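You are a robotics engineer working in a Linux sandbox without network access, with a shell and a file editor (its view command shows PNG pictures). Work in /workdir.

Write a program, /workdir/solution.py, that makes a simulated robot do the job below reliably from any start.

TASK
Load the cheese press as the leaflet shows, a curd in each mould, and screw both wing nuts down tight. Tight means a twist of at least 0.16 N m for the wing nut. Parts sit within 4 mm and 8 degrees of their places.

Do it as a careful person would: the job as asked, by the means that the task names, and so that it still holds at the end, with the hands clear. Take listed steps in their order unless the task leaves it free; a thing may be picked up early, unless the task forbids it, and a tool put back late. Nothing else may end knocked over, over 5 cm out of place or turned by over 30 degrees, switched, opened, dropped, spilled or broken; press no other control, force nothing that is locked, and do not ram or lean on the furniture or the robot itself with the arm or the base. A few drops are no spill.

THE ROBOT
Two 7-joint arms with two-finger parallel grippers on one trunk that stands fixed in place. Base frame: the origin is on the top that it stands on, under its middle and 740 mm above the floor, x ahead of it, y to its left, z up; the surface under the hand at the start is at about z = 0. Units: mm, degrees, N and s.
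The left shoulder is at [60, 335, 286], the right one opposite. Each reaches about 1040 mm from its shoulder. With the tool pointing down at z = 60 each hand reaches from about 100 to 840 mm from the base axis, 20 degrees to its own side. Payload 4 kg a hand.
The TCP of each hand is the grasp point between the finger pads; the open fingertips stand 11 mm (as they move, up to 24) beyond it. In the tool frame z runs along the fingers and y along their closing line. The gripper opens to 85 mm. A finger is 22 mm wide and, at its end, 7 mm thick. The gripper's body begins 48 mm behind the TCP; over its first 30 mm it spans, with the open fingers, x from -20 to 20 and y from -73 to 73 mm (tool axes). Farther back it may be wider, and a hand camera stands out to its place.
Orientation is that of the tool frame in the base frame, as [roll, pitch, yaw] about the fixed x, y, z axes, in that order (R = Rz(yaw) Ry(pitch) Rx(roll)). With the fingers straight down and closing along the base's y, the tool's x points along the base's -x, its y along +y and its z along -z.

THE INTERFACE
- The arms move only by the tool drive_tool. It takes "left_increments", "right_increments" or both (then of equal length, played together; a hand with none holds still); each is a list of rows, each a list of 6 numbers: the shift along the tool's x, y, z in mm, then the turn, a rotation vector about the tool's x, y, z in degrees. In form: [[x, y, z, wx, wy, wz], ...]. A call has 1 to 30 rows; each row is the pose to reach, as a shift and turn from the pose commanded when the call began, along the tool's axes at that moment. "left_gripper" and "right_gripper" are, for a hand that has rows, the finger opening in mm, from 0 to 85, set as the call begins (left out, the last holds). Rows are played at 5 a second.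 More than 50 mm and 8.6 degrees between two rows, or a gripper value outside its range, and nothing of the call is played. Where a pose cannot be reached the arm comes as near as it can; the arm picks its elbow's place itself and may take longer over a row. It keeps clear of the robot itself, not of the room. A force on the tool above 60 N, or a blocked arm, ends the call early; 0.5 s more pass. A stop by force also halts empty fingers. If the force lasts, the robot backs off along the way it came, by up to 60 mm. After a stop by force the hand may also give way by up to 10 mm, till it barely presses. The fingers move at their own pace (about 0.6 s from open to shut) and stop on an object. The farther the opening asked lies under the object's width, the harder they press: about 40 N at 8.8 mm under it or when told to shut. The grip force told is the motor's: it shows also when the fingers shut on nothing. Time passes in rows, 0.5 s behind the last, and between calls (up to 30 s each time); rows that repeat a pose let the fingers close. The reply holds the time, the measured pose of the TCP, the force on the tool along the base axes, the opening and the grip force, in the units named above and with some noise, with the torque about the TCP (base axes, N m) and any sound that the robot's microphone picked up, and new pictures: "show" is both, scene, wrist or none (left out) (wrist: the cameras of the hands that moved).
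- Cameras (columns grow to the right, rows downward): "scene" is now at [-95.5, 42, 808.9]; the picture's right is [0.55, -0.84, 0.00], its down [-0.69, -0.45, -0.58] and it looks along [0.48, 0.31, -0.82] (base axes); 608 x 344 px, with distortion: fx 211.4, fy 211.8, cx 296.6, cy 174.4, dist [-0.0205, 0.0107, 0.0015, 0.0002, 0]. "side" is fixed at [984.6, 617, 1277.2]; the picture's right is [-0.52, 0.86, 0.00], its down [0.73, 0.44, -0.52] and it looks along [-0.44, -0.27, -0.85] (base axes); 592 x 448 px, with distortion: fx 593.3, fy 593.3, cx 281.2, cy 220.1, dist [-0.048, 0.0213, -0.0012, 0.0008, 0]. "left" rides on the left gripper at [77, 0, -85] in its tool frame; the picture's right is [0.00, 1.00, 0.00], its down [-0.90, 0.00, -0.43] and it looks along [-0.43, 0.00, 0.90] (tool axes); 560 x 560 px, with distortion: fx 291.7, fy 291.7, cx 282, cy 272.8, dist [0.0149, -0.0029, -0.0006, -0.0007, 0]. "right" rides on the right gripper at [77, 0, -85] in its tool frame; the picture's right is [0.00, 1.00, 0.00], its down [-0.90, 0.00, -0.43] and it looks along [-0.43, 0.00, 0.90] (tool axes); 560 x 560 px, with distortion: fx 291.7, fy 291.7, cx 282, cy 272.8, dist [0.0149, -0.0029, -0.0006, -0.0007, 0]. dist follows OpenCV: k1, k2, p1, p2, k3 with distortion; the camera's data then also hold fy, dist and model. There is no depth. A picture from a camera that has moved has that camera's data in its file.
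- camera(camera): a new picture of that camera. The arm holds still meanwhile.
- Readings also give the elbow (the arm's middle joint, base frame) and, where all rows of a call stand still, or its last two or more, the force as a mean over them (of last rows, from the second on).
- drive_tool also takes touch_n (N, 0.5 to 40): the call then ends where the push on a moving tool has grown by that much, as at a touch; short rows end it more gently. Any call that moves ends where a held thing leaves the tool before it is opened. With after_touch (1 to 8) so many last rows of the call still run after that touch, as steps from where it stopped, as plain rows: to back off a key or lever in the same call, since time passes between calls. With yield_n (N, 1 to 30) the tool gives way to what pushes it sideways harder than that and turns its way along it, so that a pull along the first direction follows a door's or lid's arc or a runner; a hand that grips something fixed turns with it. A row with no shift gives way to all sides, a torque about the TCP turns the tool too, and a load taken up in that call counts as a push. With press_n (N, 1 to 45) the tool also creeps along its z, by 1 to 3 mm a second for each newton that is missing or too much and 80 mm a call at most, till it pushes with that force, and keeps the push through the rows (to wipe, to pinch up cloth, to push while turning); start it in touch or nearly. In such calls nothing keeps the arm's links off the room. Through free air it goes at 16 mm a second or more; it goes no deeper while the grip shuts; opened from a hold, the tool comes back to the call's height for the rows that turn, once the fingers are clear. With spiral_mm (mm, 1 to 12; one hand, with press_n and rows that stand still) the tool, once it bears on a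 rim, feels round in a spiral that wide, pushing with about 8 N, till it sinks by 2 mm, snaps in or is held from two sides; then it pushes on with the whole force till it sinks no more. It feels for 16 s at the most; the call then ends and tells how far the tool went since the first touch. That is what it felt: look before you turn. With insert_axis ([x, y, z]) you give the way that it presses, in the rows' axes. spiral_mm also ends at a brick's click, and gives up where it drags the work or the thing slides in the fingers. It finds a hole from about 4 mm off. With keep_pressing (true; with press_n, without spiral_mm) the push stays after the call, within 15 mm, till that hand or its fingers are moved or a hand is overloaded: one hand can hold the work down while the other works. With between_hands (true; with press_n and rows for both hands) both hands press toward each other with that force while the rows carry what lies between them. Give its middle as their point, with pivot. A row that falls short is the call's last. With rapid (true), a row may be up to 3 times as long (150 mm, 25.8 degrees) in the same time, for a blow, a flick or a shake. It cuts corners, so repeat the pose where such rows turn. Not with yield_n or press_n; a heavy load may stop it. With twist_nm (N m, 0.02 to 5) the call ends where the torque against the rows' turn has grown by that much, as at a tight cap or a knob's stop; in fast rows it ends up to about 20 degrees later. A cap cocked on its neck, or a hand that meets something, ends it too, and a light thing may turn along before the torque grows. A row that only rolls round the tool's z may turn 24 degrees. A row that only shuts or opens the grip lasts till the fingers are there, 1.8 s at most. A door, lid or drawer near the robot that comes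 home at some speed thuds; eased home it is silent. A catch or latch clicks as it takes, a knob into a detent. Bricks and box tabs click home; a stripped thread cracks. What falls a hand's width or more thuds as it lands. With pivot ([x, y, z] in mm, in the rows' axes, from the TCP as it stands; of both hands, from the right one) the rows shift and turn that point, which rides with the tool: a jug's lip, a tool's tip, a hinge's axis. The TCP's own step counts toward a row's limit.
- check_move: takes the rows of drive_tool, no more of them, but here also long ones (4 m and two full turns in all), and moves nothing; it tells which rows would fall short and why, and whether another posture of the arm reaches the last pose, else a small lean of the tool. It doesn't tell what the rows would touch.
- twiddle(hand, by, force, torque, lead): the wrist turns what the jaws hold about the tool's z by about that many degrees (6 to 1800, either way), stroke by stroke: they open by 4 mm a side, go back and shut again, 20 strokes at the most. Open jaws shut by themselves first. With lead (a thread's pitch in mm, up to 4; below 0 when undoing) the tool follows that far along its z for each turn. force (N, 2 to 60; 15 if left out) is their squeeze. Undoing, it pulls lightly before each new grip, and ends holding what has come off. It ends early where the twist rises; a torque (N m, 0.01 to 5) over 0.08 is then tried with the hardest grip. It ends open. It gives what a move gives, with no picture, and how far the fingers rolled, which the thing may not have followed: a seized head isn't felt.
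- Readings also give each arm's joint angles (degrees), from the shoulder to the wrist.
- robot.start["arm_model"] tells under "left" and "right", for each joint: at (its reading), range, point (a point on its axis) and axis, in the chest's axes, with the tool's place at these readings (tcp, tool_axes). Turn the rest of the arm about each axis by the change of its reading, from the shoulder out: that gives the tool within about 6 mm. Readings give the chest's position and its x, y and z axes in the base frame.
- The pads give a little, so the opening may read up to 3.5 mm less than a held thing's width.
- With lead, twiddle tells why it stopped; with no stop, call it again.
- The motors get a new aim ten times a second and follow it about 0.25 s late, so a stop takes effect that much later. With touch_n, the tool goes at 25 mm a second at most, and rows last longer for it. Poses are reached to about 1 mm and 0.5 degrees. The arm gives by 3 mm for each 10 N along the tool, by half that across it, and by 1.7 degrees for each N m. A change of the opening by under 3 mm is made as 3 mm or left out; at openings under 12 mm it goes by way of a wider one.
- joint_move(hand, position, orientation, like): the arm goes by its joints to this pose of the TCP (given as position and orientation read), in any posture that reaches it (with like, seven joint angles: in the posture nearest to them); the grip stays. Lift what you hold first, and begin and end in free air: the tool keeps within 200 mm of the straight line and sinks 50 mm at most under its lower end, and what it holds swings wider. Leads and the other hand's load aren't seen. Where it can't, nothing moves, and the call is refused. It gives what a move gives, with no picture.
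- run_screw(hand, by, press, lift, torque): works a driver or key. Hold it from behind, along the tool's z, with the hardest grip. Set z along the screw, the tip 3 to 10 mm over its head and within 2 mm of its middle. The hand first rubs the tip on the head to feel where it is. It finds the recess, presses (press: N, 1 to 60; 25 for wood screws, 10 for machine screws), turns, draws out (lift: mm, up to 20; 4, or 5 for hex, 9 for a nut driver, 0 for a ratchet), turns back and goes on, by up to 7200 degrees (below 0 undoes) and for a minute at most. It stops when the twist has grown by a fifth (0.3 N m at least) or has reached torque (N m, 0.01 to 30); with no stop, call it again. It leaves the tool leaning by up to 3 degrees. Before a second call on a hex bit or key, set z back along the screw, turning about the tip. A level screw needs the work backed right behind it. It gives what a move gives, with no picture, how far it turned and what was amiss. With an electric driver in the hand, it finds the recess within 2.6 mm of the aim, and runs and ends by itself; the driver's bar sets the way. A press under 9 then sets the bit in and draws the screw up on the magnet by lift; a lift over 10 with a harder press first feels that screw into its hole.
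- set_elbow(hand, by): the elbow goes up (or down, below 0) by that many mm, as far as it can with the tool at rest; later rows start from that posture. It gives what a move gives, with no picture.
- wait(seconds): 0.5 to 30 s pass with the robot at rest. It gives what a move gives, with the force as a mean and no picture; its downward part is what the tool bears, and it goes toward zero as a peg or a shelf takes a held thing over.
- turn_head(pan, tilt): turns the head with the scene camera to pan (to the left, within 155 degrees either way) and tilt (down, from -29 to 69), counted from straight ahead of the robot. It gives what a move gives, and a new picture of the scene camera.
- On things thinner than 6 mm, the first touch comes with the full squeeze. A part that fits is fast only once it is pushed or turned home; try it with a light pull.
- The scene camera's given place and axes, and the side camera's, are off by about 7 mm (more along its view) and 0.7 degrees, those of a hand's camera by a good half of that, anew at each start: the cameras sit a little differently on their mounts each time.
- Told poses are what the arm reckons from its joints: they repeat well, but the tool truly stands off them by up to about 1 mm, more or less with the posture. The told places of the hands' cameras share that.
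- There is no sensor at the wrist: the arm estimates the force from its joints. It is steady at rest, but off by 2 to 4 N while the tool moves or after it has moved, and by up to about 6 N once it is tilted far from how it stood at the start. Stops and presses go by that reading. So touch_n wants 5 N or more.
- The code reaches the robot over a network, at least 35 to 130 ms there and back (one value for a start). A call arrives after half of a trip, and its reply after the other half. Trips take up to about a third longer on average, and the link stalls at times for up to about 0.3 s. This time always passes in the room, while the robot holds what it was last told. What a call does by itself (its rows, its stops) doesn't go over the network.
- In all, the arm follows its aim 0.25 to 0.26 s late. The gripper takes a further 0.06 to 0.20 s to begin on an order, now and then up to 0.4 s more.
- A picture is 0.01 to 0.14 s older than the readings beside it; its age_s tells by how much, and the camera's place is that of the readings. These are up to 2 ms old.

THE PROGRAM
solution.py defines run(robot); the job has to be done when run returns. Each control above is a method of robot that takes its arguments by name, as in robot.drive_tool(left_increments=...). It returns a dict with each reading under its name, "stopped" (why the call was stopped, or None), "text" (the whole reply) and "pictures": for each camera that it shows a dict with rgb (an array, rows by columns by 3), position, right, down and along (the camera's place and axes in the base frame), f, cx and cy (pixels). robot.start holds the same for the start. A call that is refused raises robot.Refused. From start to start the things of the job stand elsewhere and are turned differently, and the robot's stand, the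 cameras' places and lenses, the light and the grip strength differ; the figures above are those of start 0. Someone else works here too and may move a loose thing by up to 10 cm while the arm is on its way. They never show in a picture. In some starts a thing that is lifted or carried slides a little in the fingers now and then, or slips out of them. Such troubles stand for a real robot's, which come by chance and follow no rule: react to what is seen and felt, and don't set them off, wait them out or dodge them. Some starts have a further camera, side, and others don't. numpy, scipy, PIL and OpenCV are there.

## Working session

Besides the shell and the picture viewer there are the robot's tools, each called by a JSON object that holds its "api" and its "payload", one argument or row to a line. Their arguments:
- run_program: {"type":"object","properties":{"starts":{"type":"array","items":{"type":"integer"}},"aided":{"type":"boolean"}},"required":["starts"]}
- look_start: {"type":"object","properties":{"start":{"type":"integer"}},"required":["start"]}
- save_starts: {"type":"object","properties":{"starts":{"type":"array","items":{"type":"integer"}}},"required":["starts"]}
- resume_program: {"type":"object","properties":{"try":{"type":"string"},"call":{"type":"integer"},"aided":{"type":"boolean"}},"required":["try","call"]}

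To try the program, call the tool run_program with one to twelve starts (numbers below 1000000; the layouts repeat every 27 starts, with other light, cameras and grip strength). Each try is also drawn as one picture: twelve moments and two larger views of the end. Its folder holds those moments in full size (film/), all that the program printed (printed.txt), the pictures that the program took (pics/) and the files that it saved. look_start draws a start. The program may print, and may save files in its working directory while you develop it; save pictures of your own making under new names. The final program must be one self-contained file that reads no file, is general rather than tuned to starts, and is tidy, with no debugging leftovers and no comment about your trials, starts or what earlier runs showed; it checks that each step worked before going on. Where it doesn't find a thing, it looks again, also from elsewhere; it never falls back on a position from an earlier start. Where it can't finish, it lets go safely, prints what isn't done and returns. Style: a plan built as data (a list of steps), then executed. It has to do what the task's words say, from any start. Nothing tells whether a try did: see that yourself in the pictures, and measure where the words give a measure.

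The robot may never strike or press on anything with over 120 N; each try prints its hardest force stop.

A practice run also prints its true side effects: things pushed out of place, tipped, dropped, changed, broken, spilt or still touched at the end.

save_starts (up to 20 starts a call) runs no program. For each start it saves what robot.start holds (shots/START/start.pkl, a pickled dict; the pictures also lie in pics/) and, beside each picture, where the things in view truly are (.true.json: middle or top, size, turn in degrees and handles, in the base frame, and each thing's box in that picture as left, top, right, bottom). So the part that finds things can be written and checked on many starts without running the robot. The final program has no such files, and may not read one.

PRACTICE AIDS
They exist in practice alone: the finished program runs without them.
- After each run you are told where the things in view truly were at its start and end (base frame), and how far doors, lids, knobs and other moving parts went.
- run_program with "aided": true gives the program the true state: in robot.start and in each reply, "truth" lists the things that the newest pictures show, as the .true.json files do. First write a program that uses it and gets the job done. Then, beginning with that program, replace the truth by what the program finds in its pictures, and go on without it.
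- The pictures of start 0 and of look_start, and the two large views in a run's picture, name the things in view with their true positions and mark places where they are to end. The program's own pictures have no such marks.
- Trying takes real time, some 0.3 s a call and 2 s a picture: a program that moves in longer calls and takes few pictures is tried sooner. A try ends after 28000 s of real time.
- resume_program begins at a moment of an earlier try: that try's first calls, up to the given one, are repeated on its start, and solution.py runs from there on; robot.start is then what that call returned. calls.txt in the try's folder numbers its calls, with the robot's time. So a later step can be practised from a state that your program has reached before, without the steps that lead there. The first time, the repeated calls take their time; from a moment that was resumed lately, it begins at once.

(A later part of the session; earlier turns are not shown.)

```bash
cd /workdir && cat src/g_bench.py
```

```text
# ---------------------------------------------------------------- travelling, looking and searching

# Wrist radius, azimuth toward the other arm, twist and lean of the views from which the table is surveyed.
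SURVEY = [(380, -35, 0, 0), (400, -30, -70, 15), (470, -30, 0, 25), (470, -4, 0, 25), (470, 22, 0, 25),
          (560, 0, 0, 40), (560, 25, 0, 40), (450, 48, 0, 25), (380, 68, 0, 0), (400, 35, 110, 0),
          (380, 38, 0, 0), (400, 35, -100, 0), (380, 0, 0, 0)]
# Further views, far across, for an arm that has to look for both.
ACROSS = [(600, 45, 0, 20), (600, 50, -45, 45), (600, 66, 0, 45), (600, 66, -50, 20), (600, 66, 50, 20)]
SURVEY_HEIGHT, SEARCH_HEIGHT = 315.0, 265.0


class Bench:
    """The arms and cameras at the table. One arm works at a time, while the other is parked."""

    def __init__(self, robot):
        self.link = Link(robot)
        self.arms = [Arm(self.link, side) for side in ("left", "right")]
        self.eyes = {"scene": Eye(7, 0.7), **{arm.side: Eye(3, 0.4, arm.blind) for arm in self.arms}}
        self.scene = Scene([arm.shoulder for arm in self.arms])
        self.planner = Planner(self.scene, self.arms)
        self.working = self.arms[0]
        self.grasp = None       # how the working hand holds its part
        self.astray = None      # a thing that was not where it should be
        self.vouched = None     # a thing that a search has found where it had been missed

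    def look(self):
        """A new view from the working hand."""
        arm = self.working
        view = View(self.link.call("camera", camera=arm.side)["pictures"][arm.side], self.eyes[arm.side], arm.pose)
        if self.grasp:
            view.load = [Thing(self.grasp.part.kind, arm.pose @ self.grasp.held)]
        return view

    def travel(self, arm, goal, opening=None):
        """Takes the hand to the goal by a free way, with what it holds."""
        if arm is not self.working:
            self.park()
            self.working = arm
        grasp = self.grasp
        opening = grasp.hold.width if grasp else opening or arm.opening
        try:
            poses = self.way_to(goal, opening)
            cramped = opening > arm.opening and self.planner.room(arm, [arm.aim, *poses], opening).min() < 0
            arm.cruise(poses, None if grasp or cramped else opening)
        except Blocked:
            self.planner.shun(arm, goal)
            raise
        if cramped and not grasp:
            arm.grip(opening)

    def way_to(self, goal, opening):
        """A way that the working arm can follow. An empty hand first goes to its parking place where that helps."""
        arm, grasp = self.working, self.grasp
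        if not grasp:
            with suppress(Blocked):
                if arm.strain() < 30:
                    return arm.checked(self.planner.route(arm, arm.aim, goal, opening))
            self.park()
        return arm.checked(self.planner.route(arm, arm.aim, goal, opening, grasp and grasp.load))

    def rise(self, height):
        """Lifts the working hand straight up toward this height, as far as there is room."""
        arm = self.working
        lift = self.planner.headroom(arm, arm.aim, arm.opening, height - arm.aim[2, 3])
        if lift > 0:
            arm.move(shifted(arm.aim, lift * UP), 25)

    def park(self):
        """Takes the working arm out of the way and restores its posture."""
        arm = self.working
        if np.linalg.norm(arm.aim[:3, 3] - arm.parking[:3, 3]) > 10:
            try:
                arm.cruise(self.planner.route(arm, arm.aim, arm.parking, arm.opening))
            except Trouble:
                arm.play(straight(arm.aim, shifted(arm.aim, max(0, SURVEY_HEIGHT - arm.aim[2, 3]) * UP), 25), touch_n=12)
                if arm.aim[2, 3] < SEARCH_HEIGHT:
                    raise
                arm.swing_to(arm.parking)
        for _ in range(6 * (arm.strain() > 12)):
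            with suppress(Trouble):
                return arm.swing_to(arm.parking)

    def round_of_views(self, twist=0.0):
        """Views from high over the whole table, as far as it is seen to reach."""
        views, arms = [], [arm for arm in self.arms if not arm.blind]
        for arm in arms:
            self.park()
            self.working, first = arm, len(views)
            for radius, azimuth, turned, lean in SURVEY if len(arms) > 1 else SURVEY[:7] + ACROSS + SURVEY[7:]:
                pose = arm.from_polar([radius, -arm.mirror * azimuth, SURVEY_HEIGHT, -arm.mirror * (turned + twist), lean])
                if len(views) > first:
                    chart = Chart(views, *TABLE_BOUNDS, self.scene.robot, cell=10)
                    if chart.at(chart.inside_table(), pose[:3, 3]) < -40:
                        continue
                if self.planner.room(arm, pose, 85) > 0:
                    arm.play(arm.arc(arm.aim, pose), 85, rest=2)
                    views.append(self.look())
            arm.play(arm.arc(arm.aim, arm.parking))
        return views

    def survey(self):
        """Finds the press and all its parts."""
        for arm in self.arms:
            arm.move(shifted(arm.aim, max(0, 370 - arm.aim[2, 3]) * UP))
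            arm.swing_to(arm.parking)
        views = [View(self.link.call("turn_head", pan=0, tilt=60)["pictures"]["scene"], self.eyes["scene"])]
        for twist in (0, 35):
            views += self.round_of_views(twist)
            self.scene.take_stock(views, self.eyes.values())
            if not self.scene.missing():
                break
        if not self.scene.of(BASE):
            raise Lost("the press base was not found")
        self.scene.placed["base"] = self.scene.of(BASE)[0]

    def views_of(self, point, count):
        """Views of a place from different sides."""
        views = []
        for arm, pose in self.planner.viewpoints(point, self.working, max(SEARCH_HEIGHT, point[2] + 75)):
            if len(views) < count and all(view.pose[:3, 2] @ pose[:3, :3] @ CAMERA[1] < 0.87 for view in views):
                with suppress(Trouble):
                    self.travel(arm, pose, 85)
                    views.append(self.look())
        return views

    def find(self, kind, around, instead=None):
        """Looks for a thing, first round a place and then ever farther."""
        self.rise(SEARCH_HEIGHT)
        views = []
        for stage, (radius, least) in enumerate([(160, CLEAR_MERIT), (330, 0.3), (900, 0.25), (900, 0)]):
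            if stage == 0:
                views += self.views_of(around, 3)
                self.scene.catch_up(views, around, radius, instead)
            elif stage == 1:
                places = around * [1, 1, 0] + 170 * level(np.arange(0, 360, 72))
                views += [view for place in places[self.scene.on_table(places) > 0] for view in self.views_of(place, 1)]
            else:
                views += self.round_of_views(35 * (stage - 2))
            found = self.scene.search(kind, views, around, radius, instead)
            if found and merit(found) > least:
                return found
        raise Lost(f"the {kind.name} was not found")

    def doubt(self, thing):
        """Notes that a thing was not met where it was expected."""
        self.astray = thing
        self.scene.missed.append(replace(thing))

    def miss(self, thing):
        """Breaks off because a view doesn't show the thing, unless several views have just shown it there."""
        if thing is not self.vouched and not self.working.blind:
            self.doubt(thing)
            raise Trouble(f"the {thing.kind.name} is not where it was")

    def track_down(self, thing):
        """Finds a thing that is no longer where it was."""
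        found = self.find(thing.kind, thing.middle, thing)
        self.astray, self.vouched = None, thing if np.linalg.norm(found.middle - thing.middle) < 3 else None
        self.scene.relocate(thing, found.pose)
        self.scene.lay_flat(thing)
```

```bash
cd /workdir && cat src/h_job.py
```

```text
# ---------------------------------------------------------------- handling the parts

# How a part may have moved in the fingers, on its way or in a try that failed: mm ahead, mm down, degrees round the
# pads, and by how much that has to fit the picture better than no move.
SLID = [*[(0, down, 0, 0.1) for down in (3, 6, 9, 12)], *[(ahead, 0, 0, 0.2) for ahead in (-8, -4, 4, 8)]]
BUMPED = [*[(0, down, 0, 0.18) for down in (-4, 4, 8)], *[(ahead, 0, 0, 0.08) for ahead in (-3, 3)]]
SWUNG = [(0, 0, angle, 0.08) for angle in (-18, -12, -6, 6, 12, 18)]
# Where a part is offered to its place, one try after the other: mm ahead and mm sideways.
OFFERS = [(0, 0), (0, 0), (1.8, 0), (-1.8, 0), (0, 1.8), (0, -1.8)]
# A part that bears on a rim is rubbed once round a circle of these radii and then in a spiral back to the middle.
RUBS = (2.8, 4.0)
SPIRAL = np.minimum(np.linspace(2, 0, 28), 1)[:, None] * level(30 * np.arange(28))


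def seen_in_hand(load, view, moves):
    """The pose of a held part in the tool's axes, as the hand's camera shows it."""
    close = view.from_tool()
    axes = np.array([np.cross(close.up, [0, 1, 0]), [0, 1, 0], -close.up]).T
    overhang = np.sign(load.middle[1]) * (abs(load.middle[1]) > 20)     # a part held by its edge sags as it slides
    play, pivot = 0.18 if load.kind.radius < 50 else FIXED, (load.kind.radius / 100) ** 2
    tries = []
    for ahead, down, angle, handicap in [(0, 0, 0, 0), *moves]:
        pose = nudged(load.pose, load.middle, np.r_[axes @ [ahead, 0, down], axes @ [overhang * down / 2, 0, 0]])
        pads = min(load.middle[2], 12) * UP
        seen = replace(load, pose=nudged(pose, pads, np.array([0, 0, 0, 0, angle, 0])))
        slack = (FIXED, 0.3, 3) if down else (3 if ahead else play, 0.3, FIXED)
        fit([seen], [close], (), (*slack, 1 if overhang else FIXED, 2 if angle else pivot, FIXED), (8, 5, 3, 2), axes=axes)
        if not handicap or np.abs(seen.corners - load.corners).max() > 1.5:
            tries.append(replace(seen, score=seen.score - handicap))
    return max(tries, key=merit).pose


class Hands(Bench):
    """Picks parts up, sets them down and fits them."""

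    def holding(self):
        arm, hold = self.working, self.grasp.hold
        return arm.grips() and min(0.65 * hold.width - 0.5, hold.shut + 3) < arm.width < hold.width + 4

    def lower(self, goal, touch=7.0, slowly=0.0):
        """Goes down to the goal, feeling its way, the first stretch slowly. Returns how far over it the hand was stopped."""
        arm, height = self.working, np.inf
        while height - arm.aim[2, 3] > 1.5:
            height = arm.aim[2, 3]
            between = shifted(goal, max(0, height - slowly - goal[2, 3]) * UP)
            stopped = arm.play(straight(arm.aim, between, 1.25) + straight(between, goal, 5), touch_n=touch)
            if stopped and self.grasp and not self.holding():
                raise Dropped("it slipped out of the fingers")
            if not stopped or arm.aim[2, 3] < goal[2, 3] + 1:
                break
        return arm.aim[2, 3] - goal[2, 3]

    def approach(self, grasp):
        """Hovers over the part and looks at it twice on the way. Returns the grasp for the part as it is seen."""
        arm, part, views = grasp.arm, grasp.part, []
        self.travel(arm, self.planner.lookout(grasp), grasp.opening)
        for next_height in (HOVER, grasp.depth):
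            views.append(self.look())
            before = part.pose
            if self.scene.refine(part, views[-1:], (8, 5, 3, 2)):
                self.scene.refine(part, views)
                grasp = grasp.following(before)
            else:
                part.pose = before
                self.miss(part)
            arm.move(shifted(grasp.pose, next_height * UP), 20)
        return grasp

    def pick(self, grasp):
        """Grips the part."""
        arm, grasp = grasp.arm, self.approach(grasp)
        if self.vouched is grasp.part:
            self.vouched = None
        arm.settle()
        soft = grasp.part.kind is CURD
        if self.lower(shifted(grasp.pose, -2 * soft * UP)) < 2.5:
            arm.settle()
            (arm.grip_softly if soft else arm.grip)(grasp.hold.shut)
            self.grasp = grasp
            if self.holding():
                return self.scene.things.remove(grasp.part)
            self.grasp = None
            arm.grip(grasp.opening)
        self.planner.shun(arm, grasp.pose)
        arm.move(shifted(grasp.pose, HOVER * UP), 15)
        self.doubt(grasp.part)
        raise Trouble("the fingers did not get hold of it")

    def let_go(self, lift, way=UP):
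        """Opens the fingers, notes where the part was left and draws straight back."""
        arm, grasp = self.working, self.grasp
        grasp.part.pose = arm.pose @ grasp.held
        self.scene.things.append(grasp.part)
        self.grasp = None
        arm.grip(grasp.release)
        arm.play(straight(arm.aim, shifted(arm.aim, lift * way), 12))

    def set_down(self, goal):
        """Sets the held part on the table."""
        part = self.grasp.part
        self.travel(self.working, shifted(goal, LIFT * UP))
        self.lower(goal)
        self.let_go(HOVER)
        if part.tilt < 50:
            part.pose = part.kind.resting(UPRIGHT, *part.middle[:2], bearing(part.pose[:3, 0]))

    def lift(self):
        """Lifts the gripped part clear of what it lies on."""
        arm = self.working
        arm.play(straight(arm.aim, shifted(arm.aim, LIFT * UP), 10))
        if not self.holding():
            raise Dropped("it slipped out of the fingers")

    def drag(self, move):
        """Draws the held part over the table, or tips it till it falls over."""
        arm, part = self.working, self.grasp.part
        arm.play(straight(arm.aim, move @ arm.aim, 8, 2), touch_n=12)
        self.let_go(HOVER, move[:3, 2])
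        if move[2, 2] < 0.9:
            self.astray = part

    def take_aim(self, step, goal, moves):
        """Hovers where the held part is seen to be in line with its place. Returns the pose at which it is in."""
        arm, grasp = self.working, self.grasp
        for _ in range(3):
            if not self.holding():
                raise Dropped("it slipped out of the fingers")
            view = self.look()
            if step.kind is not SPRING:     # a coil looks the same at any depth in the fingers
                grasp.held = seen_in_hand(grasp.load, view, moves)
                view.load = [Thing(step.kind, view.tool @ grasp.held)]
            if not self.scene.fit_press([view], self.scene.placed[step.onto]):
                self.miss(self.scene.placed["base"])
            goal, before = self.planner.aimed(step, grasp, goal), goal
            if np.linalg.norm(goal[:3, 3] - before[:3, 3]) < 2.2 and angle_between(goal[:3, :3], before[:3, :3]) < 1.5:
                break
            arm.move(shifted(goal, step.over * UP), 10)
        return goal

    def insert(self, step, goal):
        """Brings the held part over its place, works it in and lets go."""
        arm = self.working
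        self.travel(arm, shifted(goal, step.over * UP))
        for number, (ahead, sideways) in enumerate(OFFERS if step.kind is NUT else OFFERS[:4]):
            may_swing = step.kind is BAR or (number and step.kind is not NUT)
            goal = self.take_aim(step, goal, (BUMPED if number else SLID) + (SWUNG if may_swing else []))
            heading = heading_and_lean(goal)[0]
            went_in = self.offer(step, shifted(goal, ahead * level(heading) + sideways * level(heading + 90)))
            held_fast = not went_in and arm.play(straight(arm.aim, shifted(goal, step.over * UP), 5), touch_n=15)
            if went_in or held_fast:
                return self.let_go(goal[2, 3] + step.over + 15 - arm.aim[2, 3])
        raise Trouble("it would not go in")

    def offer(self, step, goal):
        """One try at getting the part in. Returns whether it is in, or may have fallen in."""
        try:
            if self.lower(shifted(goal, (step.entry - step.fall + 5) * UP)) < 1:
                self.working.settle()
            return self.start_thread(goal) if step.kind is NUT else self.feel_in(step, goal)
        except Dropped:
            return not self.holding()

    def feel_in(self, step, goal):
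        """Lowers the part, and rubs it round wherever it is held up. Returns whether it came down to its place."""
        short, radii, doubt = self.lower(goal, slowly=10), list(RUBS), step.snug
        while radii and (doubt or short >= step.give):
            self.working.follow(shifted(goal, max(0, short - 1.5) * UP + radii[0] * SPIRAL))
            short, before, doubt = self.lower(goal, step.push, slowly=5), short, False
            if before - short < 5:
                radii.pop(0)
        if short < step.give and step.onto != "base":
            self.working.move(shifted(self.working.aim, -self.planner.off_centre(step)))
        return short < step.give

    def start_thread(self, goal):
        """Sets the nut on the rod, gives it most of a turn and tries it with a light pull."""
        arm = self.working
        self.lower(shifted(goal, -4 * UP), 5, slowly=9)
        start, axis = arm.aim, (arm.aim @ self.grasp.held)[:3, 3]
        turns = np.arange(7.5, START_TURN + 1, 7.5)
        arm.play([nudged(start, axis, np.r_[np.zeros(5), -angle]) for angle in turns], press_n=5)
        eased, forces = shifted(arm.aim, 1.5 * UP), []
        for lift in (0, 3.5, 5.5, 7.5):
            arm.play([shifted(eased, lift * UP)], rest=3)
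            forces.append(arm.reading("ft_force")[2])
            if forces[0] - forces[-1] > 7:
                arm.play([eased])
                return True
        arm.play(arm.arc(arm.aim, shifted(start, 7 * UP)))
        return False

    def run_down(self, nut, bottom):
        """Screws the nut down stroke by stroke, with the fingers astride its hub. Returns whether it came tight."""
        place = np.r_[nut.pose[:2, 3], ROD_TOP + 1 + fingertip(STRADDLE)]
        arm, start = self.planner.turning_start(place, self.working)

        def hand():
            return wrap(start - 140 - heading_and_lean(arm.aim)[0]) + 140

        def wings():
            return (start - bearing(nut.pose[:3, 0]) + 10) % 180 - 10

        if arm is not self.working or np.linalg.norm(arm.aim[:2, 3] - place[:2]) > 10:
            self.travel(arm, tool_pose(place + 40 * UP, start - wings()), CLEAR_OF_WINGS)
        arm.move(tool_pose(place, start - hand()), 10, CLEAR_OF_WINGS)
        tight = False
        for _ in range(18):
            arm.aim = tool_pose(place, start - hand())
            arm.roll(wings() - hand(), 22)
            arm.grip(STRADDLE)
            stopped = arm.roll(STROKE - wings(), 20 if nut.pose[2, 3] > bottom + 2.7 else 8, twist_nm=0.35)
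            twist = self.twist_on() if stopped else 0
            turned = hand() - WING_PLAY - wings()
            nut.pose = nudged(nut.pose, nut.middle, np.r_[0, 0, -PITCH * turned / 360, 0, 0, -turned])
            if twist > TIGHT:
                arm.roll(-10, 5, rest=3)
                tight = twist - arm.reading("wrist_torque")[2] > 2 * LEAST_TWIST
            arm.grip(CLEAR_OF_WINGS)
            if tight:
                break
        arm.move(shifted(arm.aim, 45 * UP), 15)
        return tight

    def twist_on(self):
        """Turns on in small steps till the twist at rest says that the nut is tight. Returns that twist."""
        arm = self.working
        for _ in range(16):
            if arm.reading("wrist_torque")[2] > TIGHT:
                break
            arm.roll(1.5, 1.5, rest=3)
        return arm.reading("wrist_torque")[2]

    def empty_hand(self):
        """Sets down what the working hand still holds after a trouble."""
        for _ in range(3):
            if self.grasp and self.holding():
                with suppress(Trouble):
                    self.set_down(self.planner.anywhere(self.grasp))
        if self.grasp and self.holding():
            with suppress(Dropped):
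                self.lower(shifted(self.working.aim, -hand_over_table(self.working.aim, self.grasp.release) * UP))
                self.let_go(HOVER)
        if self.grasp:
            self.working.grip(self.grasp.release)
            self.grasp = None


# ---------------------------------------------------------------- carrying out the plan

ATTEMPTS = 20


class Job(Hands):
    """Carries out the steps of a plan and checks each of them."""

    def __init__(self, robot, plan):
        super().__init__(robot)
        self.plan, self.done = plan, set()

    @property
    def pending(self):
        return [step for step in self.plan if step not in self.done]

    def carry_out(self):
        self.survey()
        actions, attempts = {"fit": self.fit_part, "tighten": self.tighten}, dict.fromkeys(self.plan, 0)
        while self.pending:
            step = self.pending[0]
            attempts[step] += 1
            if attempts[step] > ATTEMPTS:
                raise Trouble(f"no way was found to {step}")
            try:
                if self.astray:
                    self.track_down(self.astray)
                if actions[step.action](step):
                    self.done.add(step)
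                    self.vouched = None
            except Lost:
                raise
            except Trouble as trouble:
                print(f"{step}: {trouble}")
                self.empty_hand()

    def fit_part(self, step):
        """Takes a part to its place, or else to a spot from which it can be taken there. Returns whether it is in place."""
        if len(self.scene.of(step.kind)) < step.kind.count:
            self.scene.things.append(self.find(step.kind, self.working.aim[:3, 3] * [1, 1, 0]))
            self.scene.lay_flat(self.scene.things[-1])
        option = self.planner.choose(step, self.scene.loose(step.kind))
        if not option:
            self.planner.shunned.clear()
            for part in self.scene.loose(step.kind):
                self.track_down(part)
            raise Trouble("no hand can take it as it lies")
        self.pick(option.grasp)
        if option.dragged:
            self.drag(option.goal @ inverse(option.grasp.pose))
            return False
        self.lift()
        if not option.final:
            self.set_down(option.goal)
            return False
        self.insert(step, option.goal)
        self.shake_down(step, option)
        if not self.in_place(step, option.grasp.part):
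            raise Trouble("it does not sit at its place")
        self.scene.placed[step.name] = option.grasp.part
        return True

    def shake_down(self, step, option):
        """Jogs a part that may hang on the rods between the open fingers, till it is seen to be down."""
        arm, over = self.working, self.working.aim
        for reach in step.jogs:
            if self.seated(step, option.grasp.part, [self.look()]).score > step.sure:
                break
            astride = self.planner.aimed(step, option.grasp, option.goal)
            arm.move(shifted(astride, (over[2, 3] - astride[2, 3]) * UP), 10)
            self.lower(shifted(astride, -4 * UP))
            arm.play(shifted(arm.aim, reach * np.sin(np.linspace(0, 4 * np.pi, 29))[:, None] * arm.aim[:3, 1]))
            arm.play(straight(arm.aim, shifted(arm.aim, (over[2, 3] - arm.aim[2, 3]) * UP), 12))

    def tighten(self, step):
        """Screws a nut down. Returns whether it is down and tight; a nut that has come off is fitted anew."""
        nut = self.scene.placed[step.name]
        if self.run_down(nut, step.z):
            return nut.pose[2, 3] < step.z + 2 or self.in_place(step, nut)
        if not self.in_place(step, nut):
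            del self.scene.placed[step.name]
            self.done = {other for other in self.done if other.name != step.name}
        raise Trouble("it does not come tight")

    def seated(self, step, part, views):
        """The part, fitted to the views as if it sat at its place."""
        self.scene.fit_press(views, self.scene.placed["base"])
        seen = Thing(part.kind, pose_of(self.planner.seat(step)[:3, 3], turn(bearing(part.pose[:3, 0]) * UP)))
        fit([seen], views, self.scene.besides(part), on_level(3, 10))
        return seen

    def near_place(self, step, part):
        seat = Thing(part.kind, self.planner.seat(step))
        return (np.linalg.norm(part.middle[:2] - seat.middle[:2]) < 4 and part.tilt < 8
                and abs(part.corners[:, 2].max() - seat.corners[:, 2].max()) < 3)

    def in_place(self, step, part):
        """Looks where the part has ended up, from more sides where one leaves a doubt. Returns whether it is in place."""
        views, others = [self.look()], self.scene.besides(part)
        seen = self.seated(step, part, views)
        if seen.score < step.sure or not self.near_place(step, seen):
            views += self.views_of(seen.middle, 2)
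            seen = self.seated(step, part, views)
        if seen.score < step.sure:
            askew = right_way_round(rock(seen, views, others), views, others)
            boxed_in = step.kind is CURD and askew.middle[2] < seen.middle[2] + 4      # it has no room to lean
            seen = askew if askew.score > seen.score + 0.15 and not boxed_in else seen
        part.pose = seen.pose
        if seen.score < 0.7 * step.sure:
            self.track_down(part)
        if not self.near_place(step, part):
            return False
        part.pose = pose_of([*part.middle[:2], self.planner.seat(step)[2, 3]], turn(bearing(part.pose[:3, 0]) * UP))
        return True


def run(robot):
    job = Job(robot, PLAN)
    try:
        job.carry_out()
        print("The press is loaded and both wing nuts are tight.")
    except Exception as trouble:
        print(f"Stopped: {trouble}. Not done: {', '.join(map(str, job.pending))}.")
    with suppress(Trouble):
        job.empty_hand()
        job.park()
```

```bash
cd /workdir && sed -n 1,130p src/f_plan.py
```

```text
# ---------------------------------------------------------------- the job as data

@dataclass(frozen=True, eq=False)
class Step:
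    """What is done with a part, and where that leaves it on the thing that an earlier step has set."""
    action: str
    name: str
    kind: Kind
    onto: str
    x: float            # along the thing it goes onto
    z: float            # the part's underside over that thing's
    entry: float = 0.0  # how far over its place it first meets what guides it
    fall: float = 1.0   # how far over its place it is let go; below 0 it is pressed in lightly
    give: float = 2.5   # how much higher than that the hand may come to rest
    push: float = 6.0   # the force with which it is pushed on after it was held up
    jogs: tuple = ()    # how far the open fingers go to and fro, try by try, to shake it down if it hangs
    sure: float = 0.6   # the share of its edges that shows at a glance that it is in place

    def __str__(self):
        return f"{self.action} the {self.name}"

    @property
    def snug(self):
        """Whether the part can perch on a low rim without that being felt."""
        return self.fall < 0

    @property
    def over(self):
        """The height over the point of letting go from which the part is lowered."""
        return self.entry - self.fall + 25


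PLAN = [
    Step("fit", "tray", TRAY, "base", 0, 35, entry=9, fall=-1.5, give=6.5, sure=0.8),
    Step("fit", "first mould", MOULD, "tray", -MOULD_X, 4, entry=5, fall=-1.5, give=3.7),
    Step("fit", "second mould", MOULD, "tray", MOULD_X, 4, entry=5, fall=-1.5, give=3.7),
    Step("fit", "first curd", CURD, "first mould", 0, 4, entry=66, fall=34.5, sure=0.4),
    Step("fit", "second curd", CURD, "second mould", 0, 4, entry=66, fall=34.5, sure=0.4),
    Step("fit", "first follower", FOLLOWER, "first mould", 0, 58, entry=12),
    Step("fit", "second follower", FOLLOWER, "second mould", 0, 58, entry=12),
    Step("fit", "bar", BAR, "base", 0, 141, entry=76, fall=18.5, give=12, push=12, jogs=(7.5, 9, 9, 11, 11), sure=0.72),
    Step("fit", "first spring", SPRING, "base", -ROD_X, 161, entry=56, give=16),
    Step("fit", "second spring", SPRING, "base", ROD_X, 161, entry=56, give=16),
    Step("fit", "first washer", WASHER, "base", -ROD_X, 201, entry=16, give=7, sure=0.7),
    Step("fit", "second washer", WASHER, "base", ROD_X, 201, entry=16, give=7, sure=0.7),
    Step("fit", "first wing nut", NUT, "base", -ROD_X, ROD_TOP - 1, entry=1, sure=0.45),
    Step("tighten", "first wing nut", NUT, "base", -ROD_X, 209, sure=0.45),
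    Step("fit", "second wing nut", NUT, "base", ROD_X, ROD_TOP - 1, entry=1, sure=0.45),
    Step("tighten", "second wing nut", NUT, "base", ROD_X, 209, sure=0.45),
]


@dataclass(frozen=True)
class Hold:
    """The pads close to `shut` on a part this wide, between two heights along its axis."""
    width: float
    shut: float
    low: float
    high: float
    lean: float = 65.0          # how far the hand may lean against the part's axis as it fits it
    sides: tuple = (0.0,)       # how far beside the part's axis the pads meet


UPRIGHT_HOLDS = {
    TRAY: Hold(2.7, 0, 7, 20, 25, (43.6, -43.6)),
    MOULD: Hold(58, 51, 45, 70, 35),
    CURD: Hold(48, 42.5, 35, 54, 25),
    FOLLOWER: Hold(24, 14, 21, 44, 35),
    BAR: Hold(36, 26, 3, 20, 45),
    SPRING: Hold(18, 8, 20, 40),
    WASHER: Hold(28, 18, 1.2, 8, 45),
    NUT: Hold(19, 9, 1.5, 12.5, 4),
}
LYING_HOLDS = {
    MOULD: Hold(58, 51, 30, 46, 0),
    CURD: Hold(48, 42.5, 21, 37, 0),
    FOLLOWER: Hold(24, 14, 24, 38, 0),
    SPRING: Hold(18, 8, 16, 32),
    WASHER: Hold(28, 18, 0, 8, 0),
    NUT: Hold(48, 38, 11, 27, 0),
}
SELF_RIGHTING = {MOULD: 15, CURD: 15, FOLLOWER: 30, WASHER: 30}
PITCH, START_TURN, STROKE, WING_PLAY = 1.5, 270.0, 208.0, 28.0
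LEAST_TWIST, TIGHT = 0.16, 0.45
STRADDLE, CLEAR_OF_WINGS = 25.0, 62.0


# ---------------------------------------------------------------- planning

FIRST_LOOK, HOVER, LIFT, SAG = 120.0, 55.0, 25.0, 10.0
PADS = 18
CAMERA = np.array([[77, 0, -85], [-0.43, 0, 0.9]])
LEANS = (0, 12, -12, 24, -24, -35, 35, 45, -45, 55, 62)


def hand_balls(opening):
    """Balls (x, y, z, radius) that cover the hand, in the tool's axes; the first PADS are the fingertips."""
    y, tip = opening / 2, fingertip(opening)
    pads = [(x, y + 3.5, tip - z, 3.5) for x in (-7.5, 0, 7.5) for z in (3.5, 11, 19)]
    finger = [(x, *ball) for x in (-5, 5) for ball in
              [(y + 8, tip - 29, 8), (y + 18, tip - 45, 12), (y / 2 + 36, tip / 2 - 58, 16), (53, -66, 18)]]
    finger += [(x, y / 2 + 12, tip / 2 - 60, 8) for x in (-12, 12)]
    body = [(0, y, -70, 22) for y in (-18, 18)] + [(0, 0, -100, 38), (0, 0, -130, 38)]
    body += [(0, 0, z, 47) for z in (-165, -205, -250, -300)]
    body += [(48, 0, -100, 16), (72, 0, -92, 20), (87, 0, -92, 20), (-38, 0, -90, 20), (-38, 0, -106, 20)]
    body += [(x, y, -146, 20) for x in (45, 70) for y in (-28, 0, 28)]
    mirror = np.array([1, -1, 1, 1])
    return np.r_[pads, pads * mirror, finger, finger * mirror, body]


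def hand_over_table(pose, opening):
    """How far the hand could still go down."""
    balls = hand_balls(opening)
    return (carry(pose, balls[:, :3])[:, 2] - balls[:, 3] - np.where(np.arange(len(balls)) < PADS, 0.5, 3.5)).min()


def pad_place(lean, low, high, width):
    """Where the TCP is, ahead and up from a part's axis, when leaning pads cover it best from low to high."""
    x, z = np.meshgrid(np.linspace(-11, 11, 12), fingertip(width) - np.linspace(0, 30, 31))
    c, s = np.cos(np.radians(lean)), np.sin(np.radians(lean))
    ahead, up = x * c + z * s, x * s - z * c
    height = low - up.min()
    return -ahead[height + up <= high].mean(), height


def lying_grip(part, point, heading, lean, width):
    """Where the TCP is when the pads cover this point of a lying part."""
    low = max(point[2] - 9, part.corners[:, 2].min() + 1.2)
    forward, height = pad_place(lean, low, max(2 * point[2] - low, low + 2), width)
    return np.r_[(point + forward * level(heading))[:2], height]
```

```bash
cd /workdir && grep "\] C " runs/047_start69/log.txt runs/047_start98/log.txt runs/047_start157/log.txt| cut -d: -f2- | cut -c1-100; grep -h "\] C " runs/043_*/log.txt | head -60 | cut -c1-120
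```

```text
[10 p2 28s] C new 43.50 left
[15 p3 35s] C 44.2/1.9 44.2/2.0 held 3
[25 p4 48s] C 42.9/2.0! 42.9/2.2 held 8
[33 p5 58s] C 42.9/1.6! 42.9/1.9 held 3
[42 p6 70s] C 43.5/0.6! 43.5/0.5 held 14
[49 p7 79s] C 44.2/0.9 43.5/0.4 held 14
[57 p8 89s] C 44.2/0.8! 44.2/0.5 held 14
[64 p9 98s] C 44.2/0.7 44.2/0.6 held 14
[71 p10 107s] C 44.5/0.8 44.5/0.8 held 20
[78 p11 116s] C 44.5/0.6 44.5/0.8 held 14
[85 p12 125s] C 43.5/0.6 43.5/0.9 held 14
[92 p13 134s] C 43.5/0.5 44.2/1.2 held 13
[99 p14 143s] C 42.2/1.5 42.2/1.9 held 1
[111 p16 159s] C new 44.30 left
[116 p17 165s] C 44.8/1.2 44.8/1.4 held 4
[123 p18 174s] C 44.2/2.2 44.2/2.0 held 3
[130 p19 184s] C 43.5/1.8 43.5/2.2 held 2
[139 p20 195s] C 45.1/1.2! 45.1/0.8 held 9
[146 p21 205s] C 44.8/1.0 44.8/0.7 held 1
[153 p22 214s] C 44.2/1.6 44.2/0.7 held 2
[160 p23 224s] C 44.5/1.3 44.5/1.6 held 1
[167 p24 233s] C 44.2/1.7 44.2/1.6 held 3
[174 p25 243s] C 44.2/1.6 44.2/1.1 held 2
[183 p26 254s] C 44.5/0.9 44.5/1.2 held 2
[190 p27 264s] C 43.5/2.1 43.5/1.9 held 3
[197 p28 274s] C 43.2/1.7 43.2/1.6 held 2
[10 p2 28s] C new 43.50 left
[17 p3 37s] C 44.1/1.9 43.2/2.9++ held 14
[24 p4 45s] C 44.1/2.0 44.1/2.0 held 2
[31 p5 55s] C 42.9/2.2 42.9/2.1 held 2
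[38 p6 64s] C 43.2/2.3 43.2/2.7 held 4
[45 p7 73s] C 43.5/1.6 43.5/1.9 held 2
[52 p8 82s] C 42.3/3.5 42.3/3.3 held 3
[59 p9 92s] C 44.1/1.7 44.1/1.9 held 5
[69 p10 104s] C 43.5/1.0! 43.5/1.3 held 8
[76 p11 112s] C 44.1/0.8 44.1/0.0 held 2
[87 p12 126s] C 42.9/1.6! 42.9/1.4 held 3
[94 p13 135s] C 42.3/2.0 42.3/1.9 held 4
[101 p14 144s] C 43.5/0.9 43.5/1.0 held 2
[109 p15 155s] C new 44.30 left
[116 p16 163s] C 43.5/2.1 43.5/2.4++ held 6
[123 p17 172s] C 43.5/2.1 43.5/2.1 held 2
[130 p18 181s] C 43.2/1.9 43.2/2.4 held 2
[139 p19 193s] C 44.4/1.3 44.4/1.5 held 1
[146 p20 202s] C 44.4/1.8 44.4/1.7 held 2
[153 p21 211s] C 44.4/1.0 44.4/1.5 held 1
[160 p22 220s] C 43.5/1.4 43.5/1.9 held 2
[169 p23 232s] C 44.7/0.8 44.7/1.1++ held 7
[180 p24 246s] C 43.5/1.4! 43.5/3.1 held 18
[187 p25 254s] C 44.7/0.6 44.7/1.2 held 1
[194 p26 264s] C 43.2/1.9 43.2/1.6 held 4
[204 p27 278s] C 44.4/1.2 44.4/1.2+++ held 13
[10 p2 25s] C new 43.50 left
[15 p3 32s] C 43.9/1.5 43.9/2.5 held 3
[22 p4 41s] C 42.9/3.5 42.9/3.6 held 2
[29 p5 50s] C 44.6/2.0 44.6/2.2 held 3
[36 p6 60s] C 43.9/2.0 43.9/2.2 held 2
[44 p7 70s] C 44.6/1.7! 44.6/1.6 held 1
[51 p8 79s] C 43.6/1.9 43.6/2.3 held 2
[58 p9 89s] C 43.9/2.1 43.9/2.2 held 3
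[67 p10 100s] C 43.6/1.3! 43.6/1.5 held 7
[74 p11 109s] C 43.9/1.4 43.9/1.1 held 1
[83 p12 121s] C 43.2/1.2 43.2/1.9 held 2
[90 p13 131s] C 43.6/1.3 43.6/1.0 held 3
[97 p14 140s] C 43.9/0.9 43.9/1.4 held 2
[105 p15 151s] C new 44.30 left
[110 p16 158s] C 43.9/2.2 43.9/2.2 held 3
[117 p17 167s] C 43.9/2.0 43.9/2.1 held 2
[124 p18 177s] C 43.6/2.0 43.6/2.4 held 3
[135 p19 191s] C 45.2/0.7! 45.2/1.0 held 13
[142 p20 199s] C 44.6/1.0 44.6/0.8 held 2
[149 p21 209s] C 44.9/0.7 44.9/0.8 held 2
[156 p22 218s] C 42.9/2.1 42.9/2.0 held 3
[163 p23 227s] C 43.6/1.4 43.6/2.1 held 2
[170 p24 237s] C 43.2/1.8 43.2/1.7 held 2
[177 p25 246s] C 44.6/0.8 44.6/0.7 held 3
[184 p26 255s] C 44.9/0.6 44.9/0.8 held 2
[191 p27 265s] C 43.2/1.6 43.2/2.0 held 3
[11 p2 28s] C new 0 left
[17 p2 35s] C 43.3/2.6 43.3/3.2 43.3/2.3 43.3/2.4
[23 p2 42s] C 43.7/2.7! 43.7/2.9 43.7/2.8 43.7/3.0
[29 p2 49s] C 43.3/3.0 43.3/2.9 43.3/2.8 43.3/2.5
[35 p2 56s] C 43.7/2.7! 43.7/2.2 43.7/2.5 43.7/2.9
[41 p2 63s] C 43.3/3.1 43.3/3.1 43.3/2.8 43.3/2.6
[47 p2 70s] C 43.7/3.4! 43.3/2.8 43.3/3.1 43.3/3.3
[53 p2 78s] C 43.3/2.8 43.3/3.1 43.3/2.6 43.3/3.0
[59 p2 85s] C 43.3/3.3! 43.3/3.2 43.3/3.3 43.3/3.0
[65 p2 92s] C 42.2/3.4 42.2/3.6 42.2/3.9 42.2/3.9
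[71 p2 100s] C 43.7/2.1 43.7/2.1 43.7/2.3 43.7/2.0
[77 p2 108s] C 43.3/2.4 43.3/2.0 43.3/2.6 43.3/2.3
[83 p2 114s] C 40.7/5.1 40.7/4.8 40.7/5.2 40.7/5.2
[89 p2 122s] C 43.3/2.5 43.3/2.1 43.3/2.5 43.3/2.0
[95 p2 129s] C 43.3/2.7 43.3/2.8 43.3/2.2 43.3/2.4
[106 p3 155s] C new 1 right
[108 p3 156s] C 43.3/7.8 OPEN
[115 p3 164s] C 43.7/3.4 43.3/3.5 43.3/2.8 43.3/3.0 43.3/2.7
[122 p3 173s] C 42.9/2.1! 42.9/1.7! 42.9/1.7 42.9/1.2 42.9/1.5
[129 p3 181s] C 43.3/1.7 43.3/1.1 43.3/1.3 43.3/1.8 43.3/1.3
[131 p3 183s] C 43.3/1.0 OPEN
[138 p3 190s] C 42.9/1.4 42.9/2.2 42.9/1.8 42.9/1.8 42.9/1.7
[145 p3 198s] C 43.3/1.4 43.3/1.1 43.3/0.9 43.3/1.2 43.3/1.0
[147 p3 200s] C 40.3/4.4 OPEN
[154 p3 208s] C 42.9/1.4 42.9/1.5 42.9/1.5 42.9/1.7 42.9/1.2
[161 p3 215s] C 43.3/1.1 43.3/1.5 43.3/1.1 43.3/0.6 43.3/1.2
[163 p3 218s] C 46.7/0.0 OPEN
[170 p3 226s] C 42.9/1.2 42.9/1.7 42.9/1.4 42.9/1.7 42.9/1.5
[177 p3 233s] C 42.9/1.4 42.9/1.0 42.9/1.4 42.9/1.2 42.9/1.4
[179 p3 236s] C 44.5/0.0 OPEN
[10 p2 28s] C new 0 left
[16 p2 35s] C 43.2/3.1 43.2/3.1 43.2/1.9 43.2/3.1
[22 p2 43s] C 43.2/2.8! 43.2/2.9 43.2/2.6 43.2/2.8
[28 p2 50s] C 42.8/2.4 42.8/2.3 42.8/2.9 42.8/2.4
[34 p2 57s] C 43.2/2.8! 43.2/2.5 43.2/2.2 43.2/2.7
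[40 p2 64s] C 42.8/2.4 42.8/2.9 42.8/2.6 42.8/2.5
[46 p2 71s] C 43.2/2.4! 43.2/2.1 43.2/2.0 43.2/2.6
[52 p2 78s] C 42.8/2.6 42.8/2.7 42.8/2.6 42.8/2.4
[58 p2 86s] C 43.2/2.9! 43.2/2.2 43.2/2.4 43.2/2.9
[64 p2 94s] C 42.8/2.7 42.8/1.8 42.8/2.8 42.8/2.4
[70 p2 100s] C 43.6/1.6 43.6/2.4 43.6/2.4 43.6/2.2
[76 p2 108s] C 43.2/2.0 43.2/2.6 43.2/2.1 43.2/2.5
[82 p2 116s] C 43.6/0.7! 43.6/0.6 43.6/1.0 43.6/1.5
[88 p2 124s] C 41.5/2.6 41.5/2.4 41.5/2.0 41.5/2.6
[94 p2 131s] C 42.8/1.5 42.8/1.1 42.8/1.2 42.8/1.7
[100 p3 139s] C new 1 left
[102 p3 142s] C 42.4/0.1 OPEN
[109 p3 149s] C 43.6/2.8 43.2/2.5! 43.2/1.9 43.2/2.7 43.2/2.6
[111 p3 151s] C 41.5/0.9 OPEN
[113 p3 154s] C 42.4/11.1 OPEN
[120 p3 162s] C 43.2/2.5 43.2/2.5 43.2/2.4 43.2/3.0 43.2/3.0
[122 p3 164s] C 45.1/0.0 OPEN
[129 p3 172s] C 42.8/1.4 42.8/1.1 42.8/0.2 42.8/1.5 42.8/1.4
[131 p3 174s] C 36.4/13.7 OPEN
[138 p3 182s] C 43.2/1.9 42.8/0.5 42.8/0.7 42.8/0.8 42.8/1.5
[140 p3 184s] C 36.8/15.2 OPEN
[147 p3 192s] C 42.8/1.2 42.8/1.0 42.8/0.4 42.8/1.2 42.8/1.2
[149 p3 194s] C 42.8/1.0 OPEN
[151 p3 196s] C 37.2/17.3 OPEN
[153 p3 199s] C 42.8/0.9 OPEN
```

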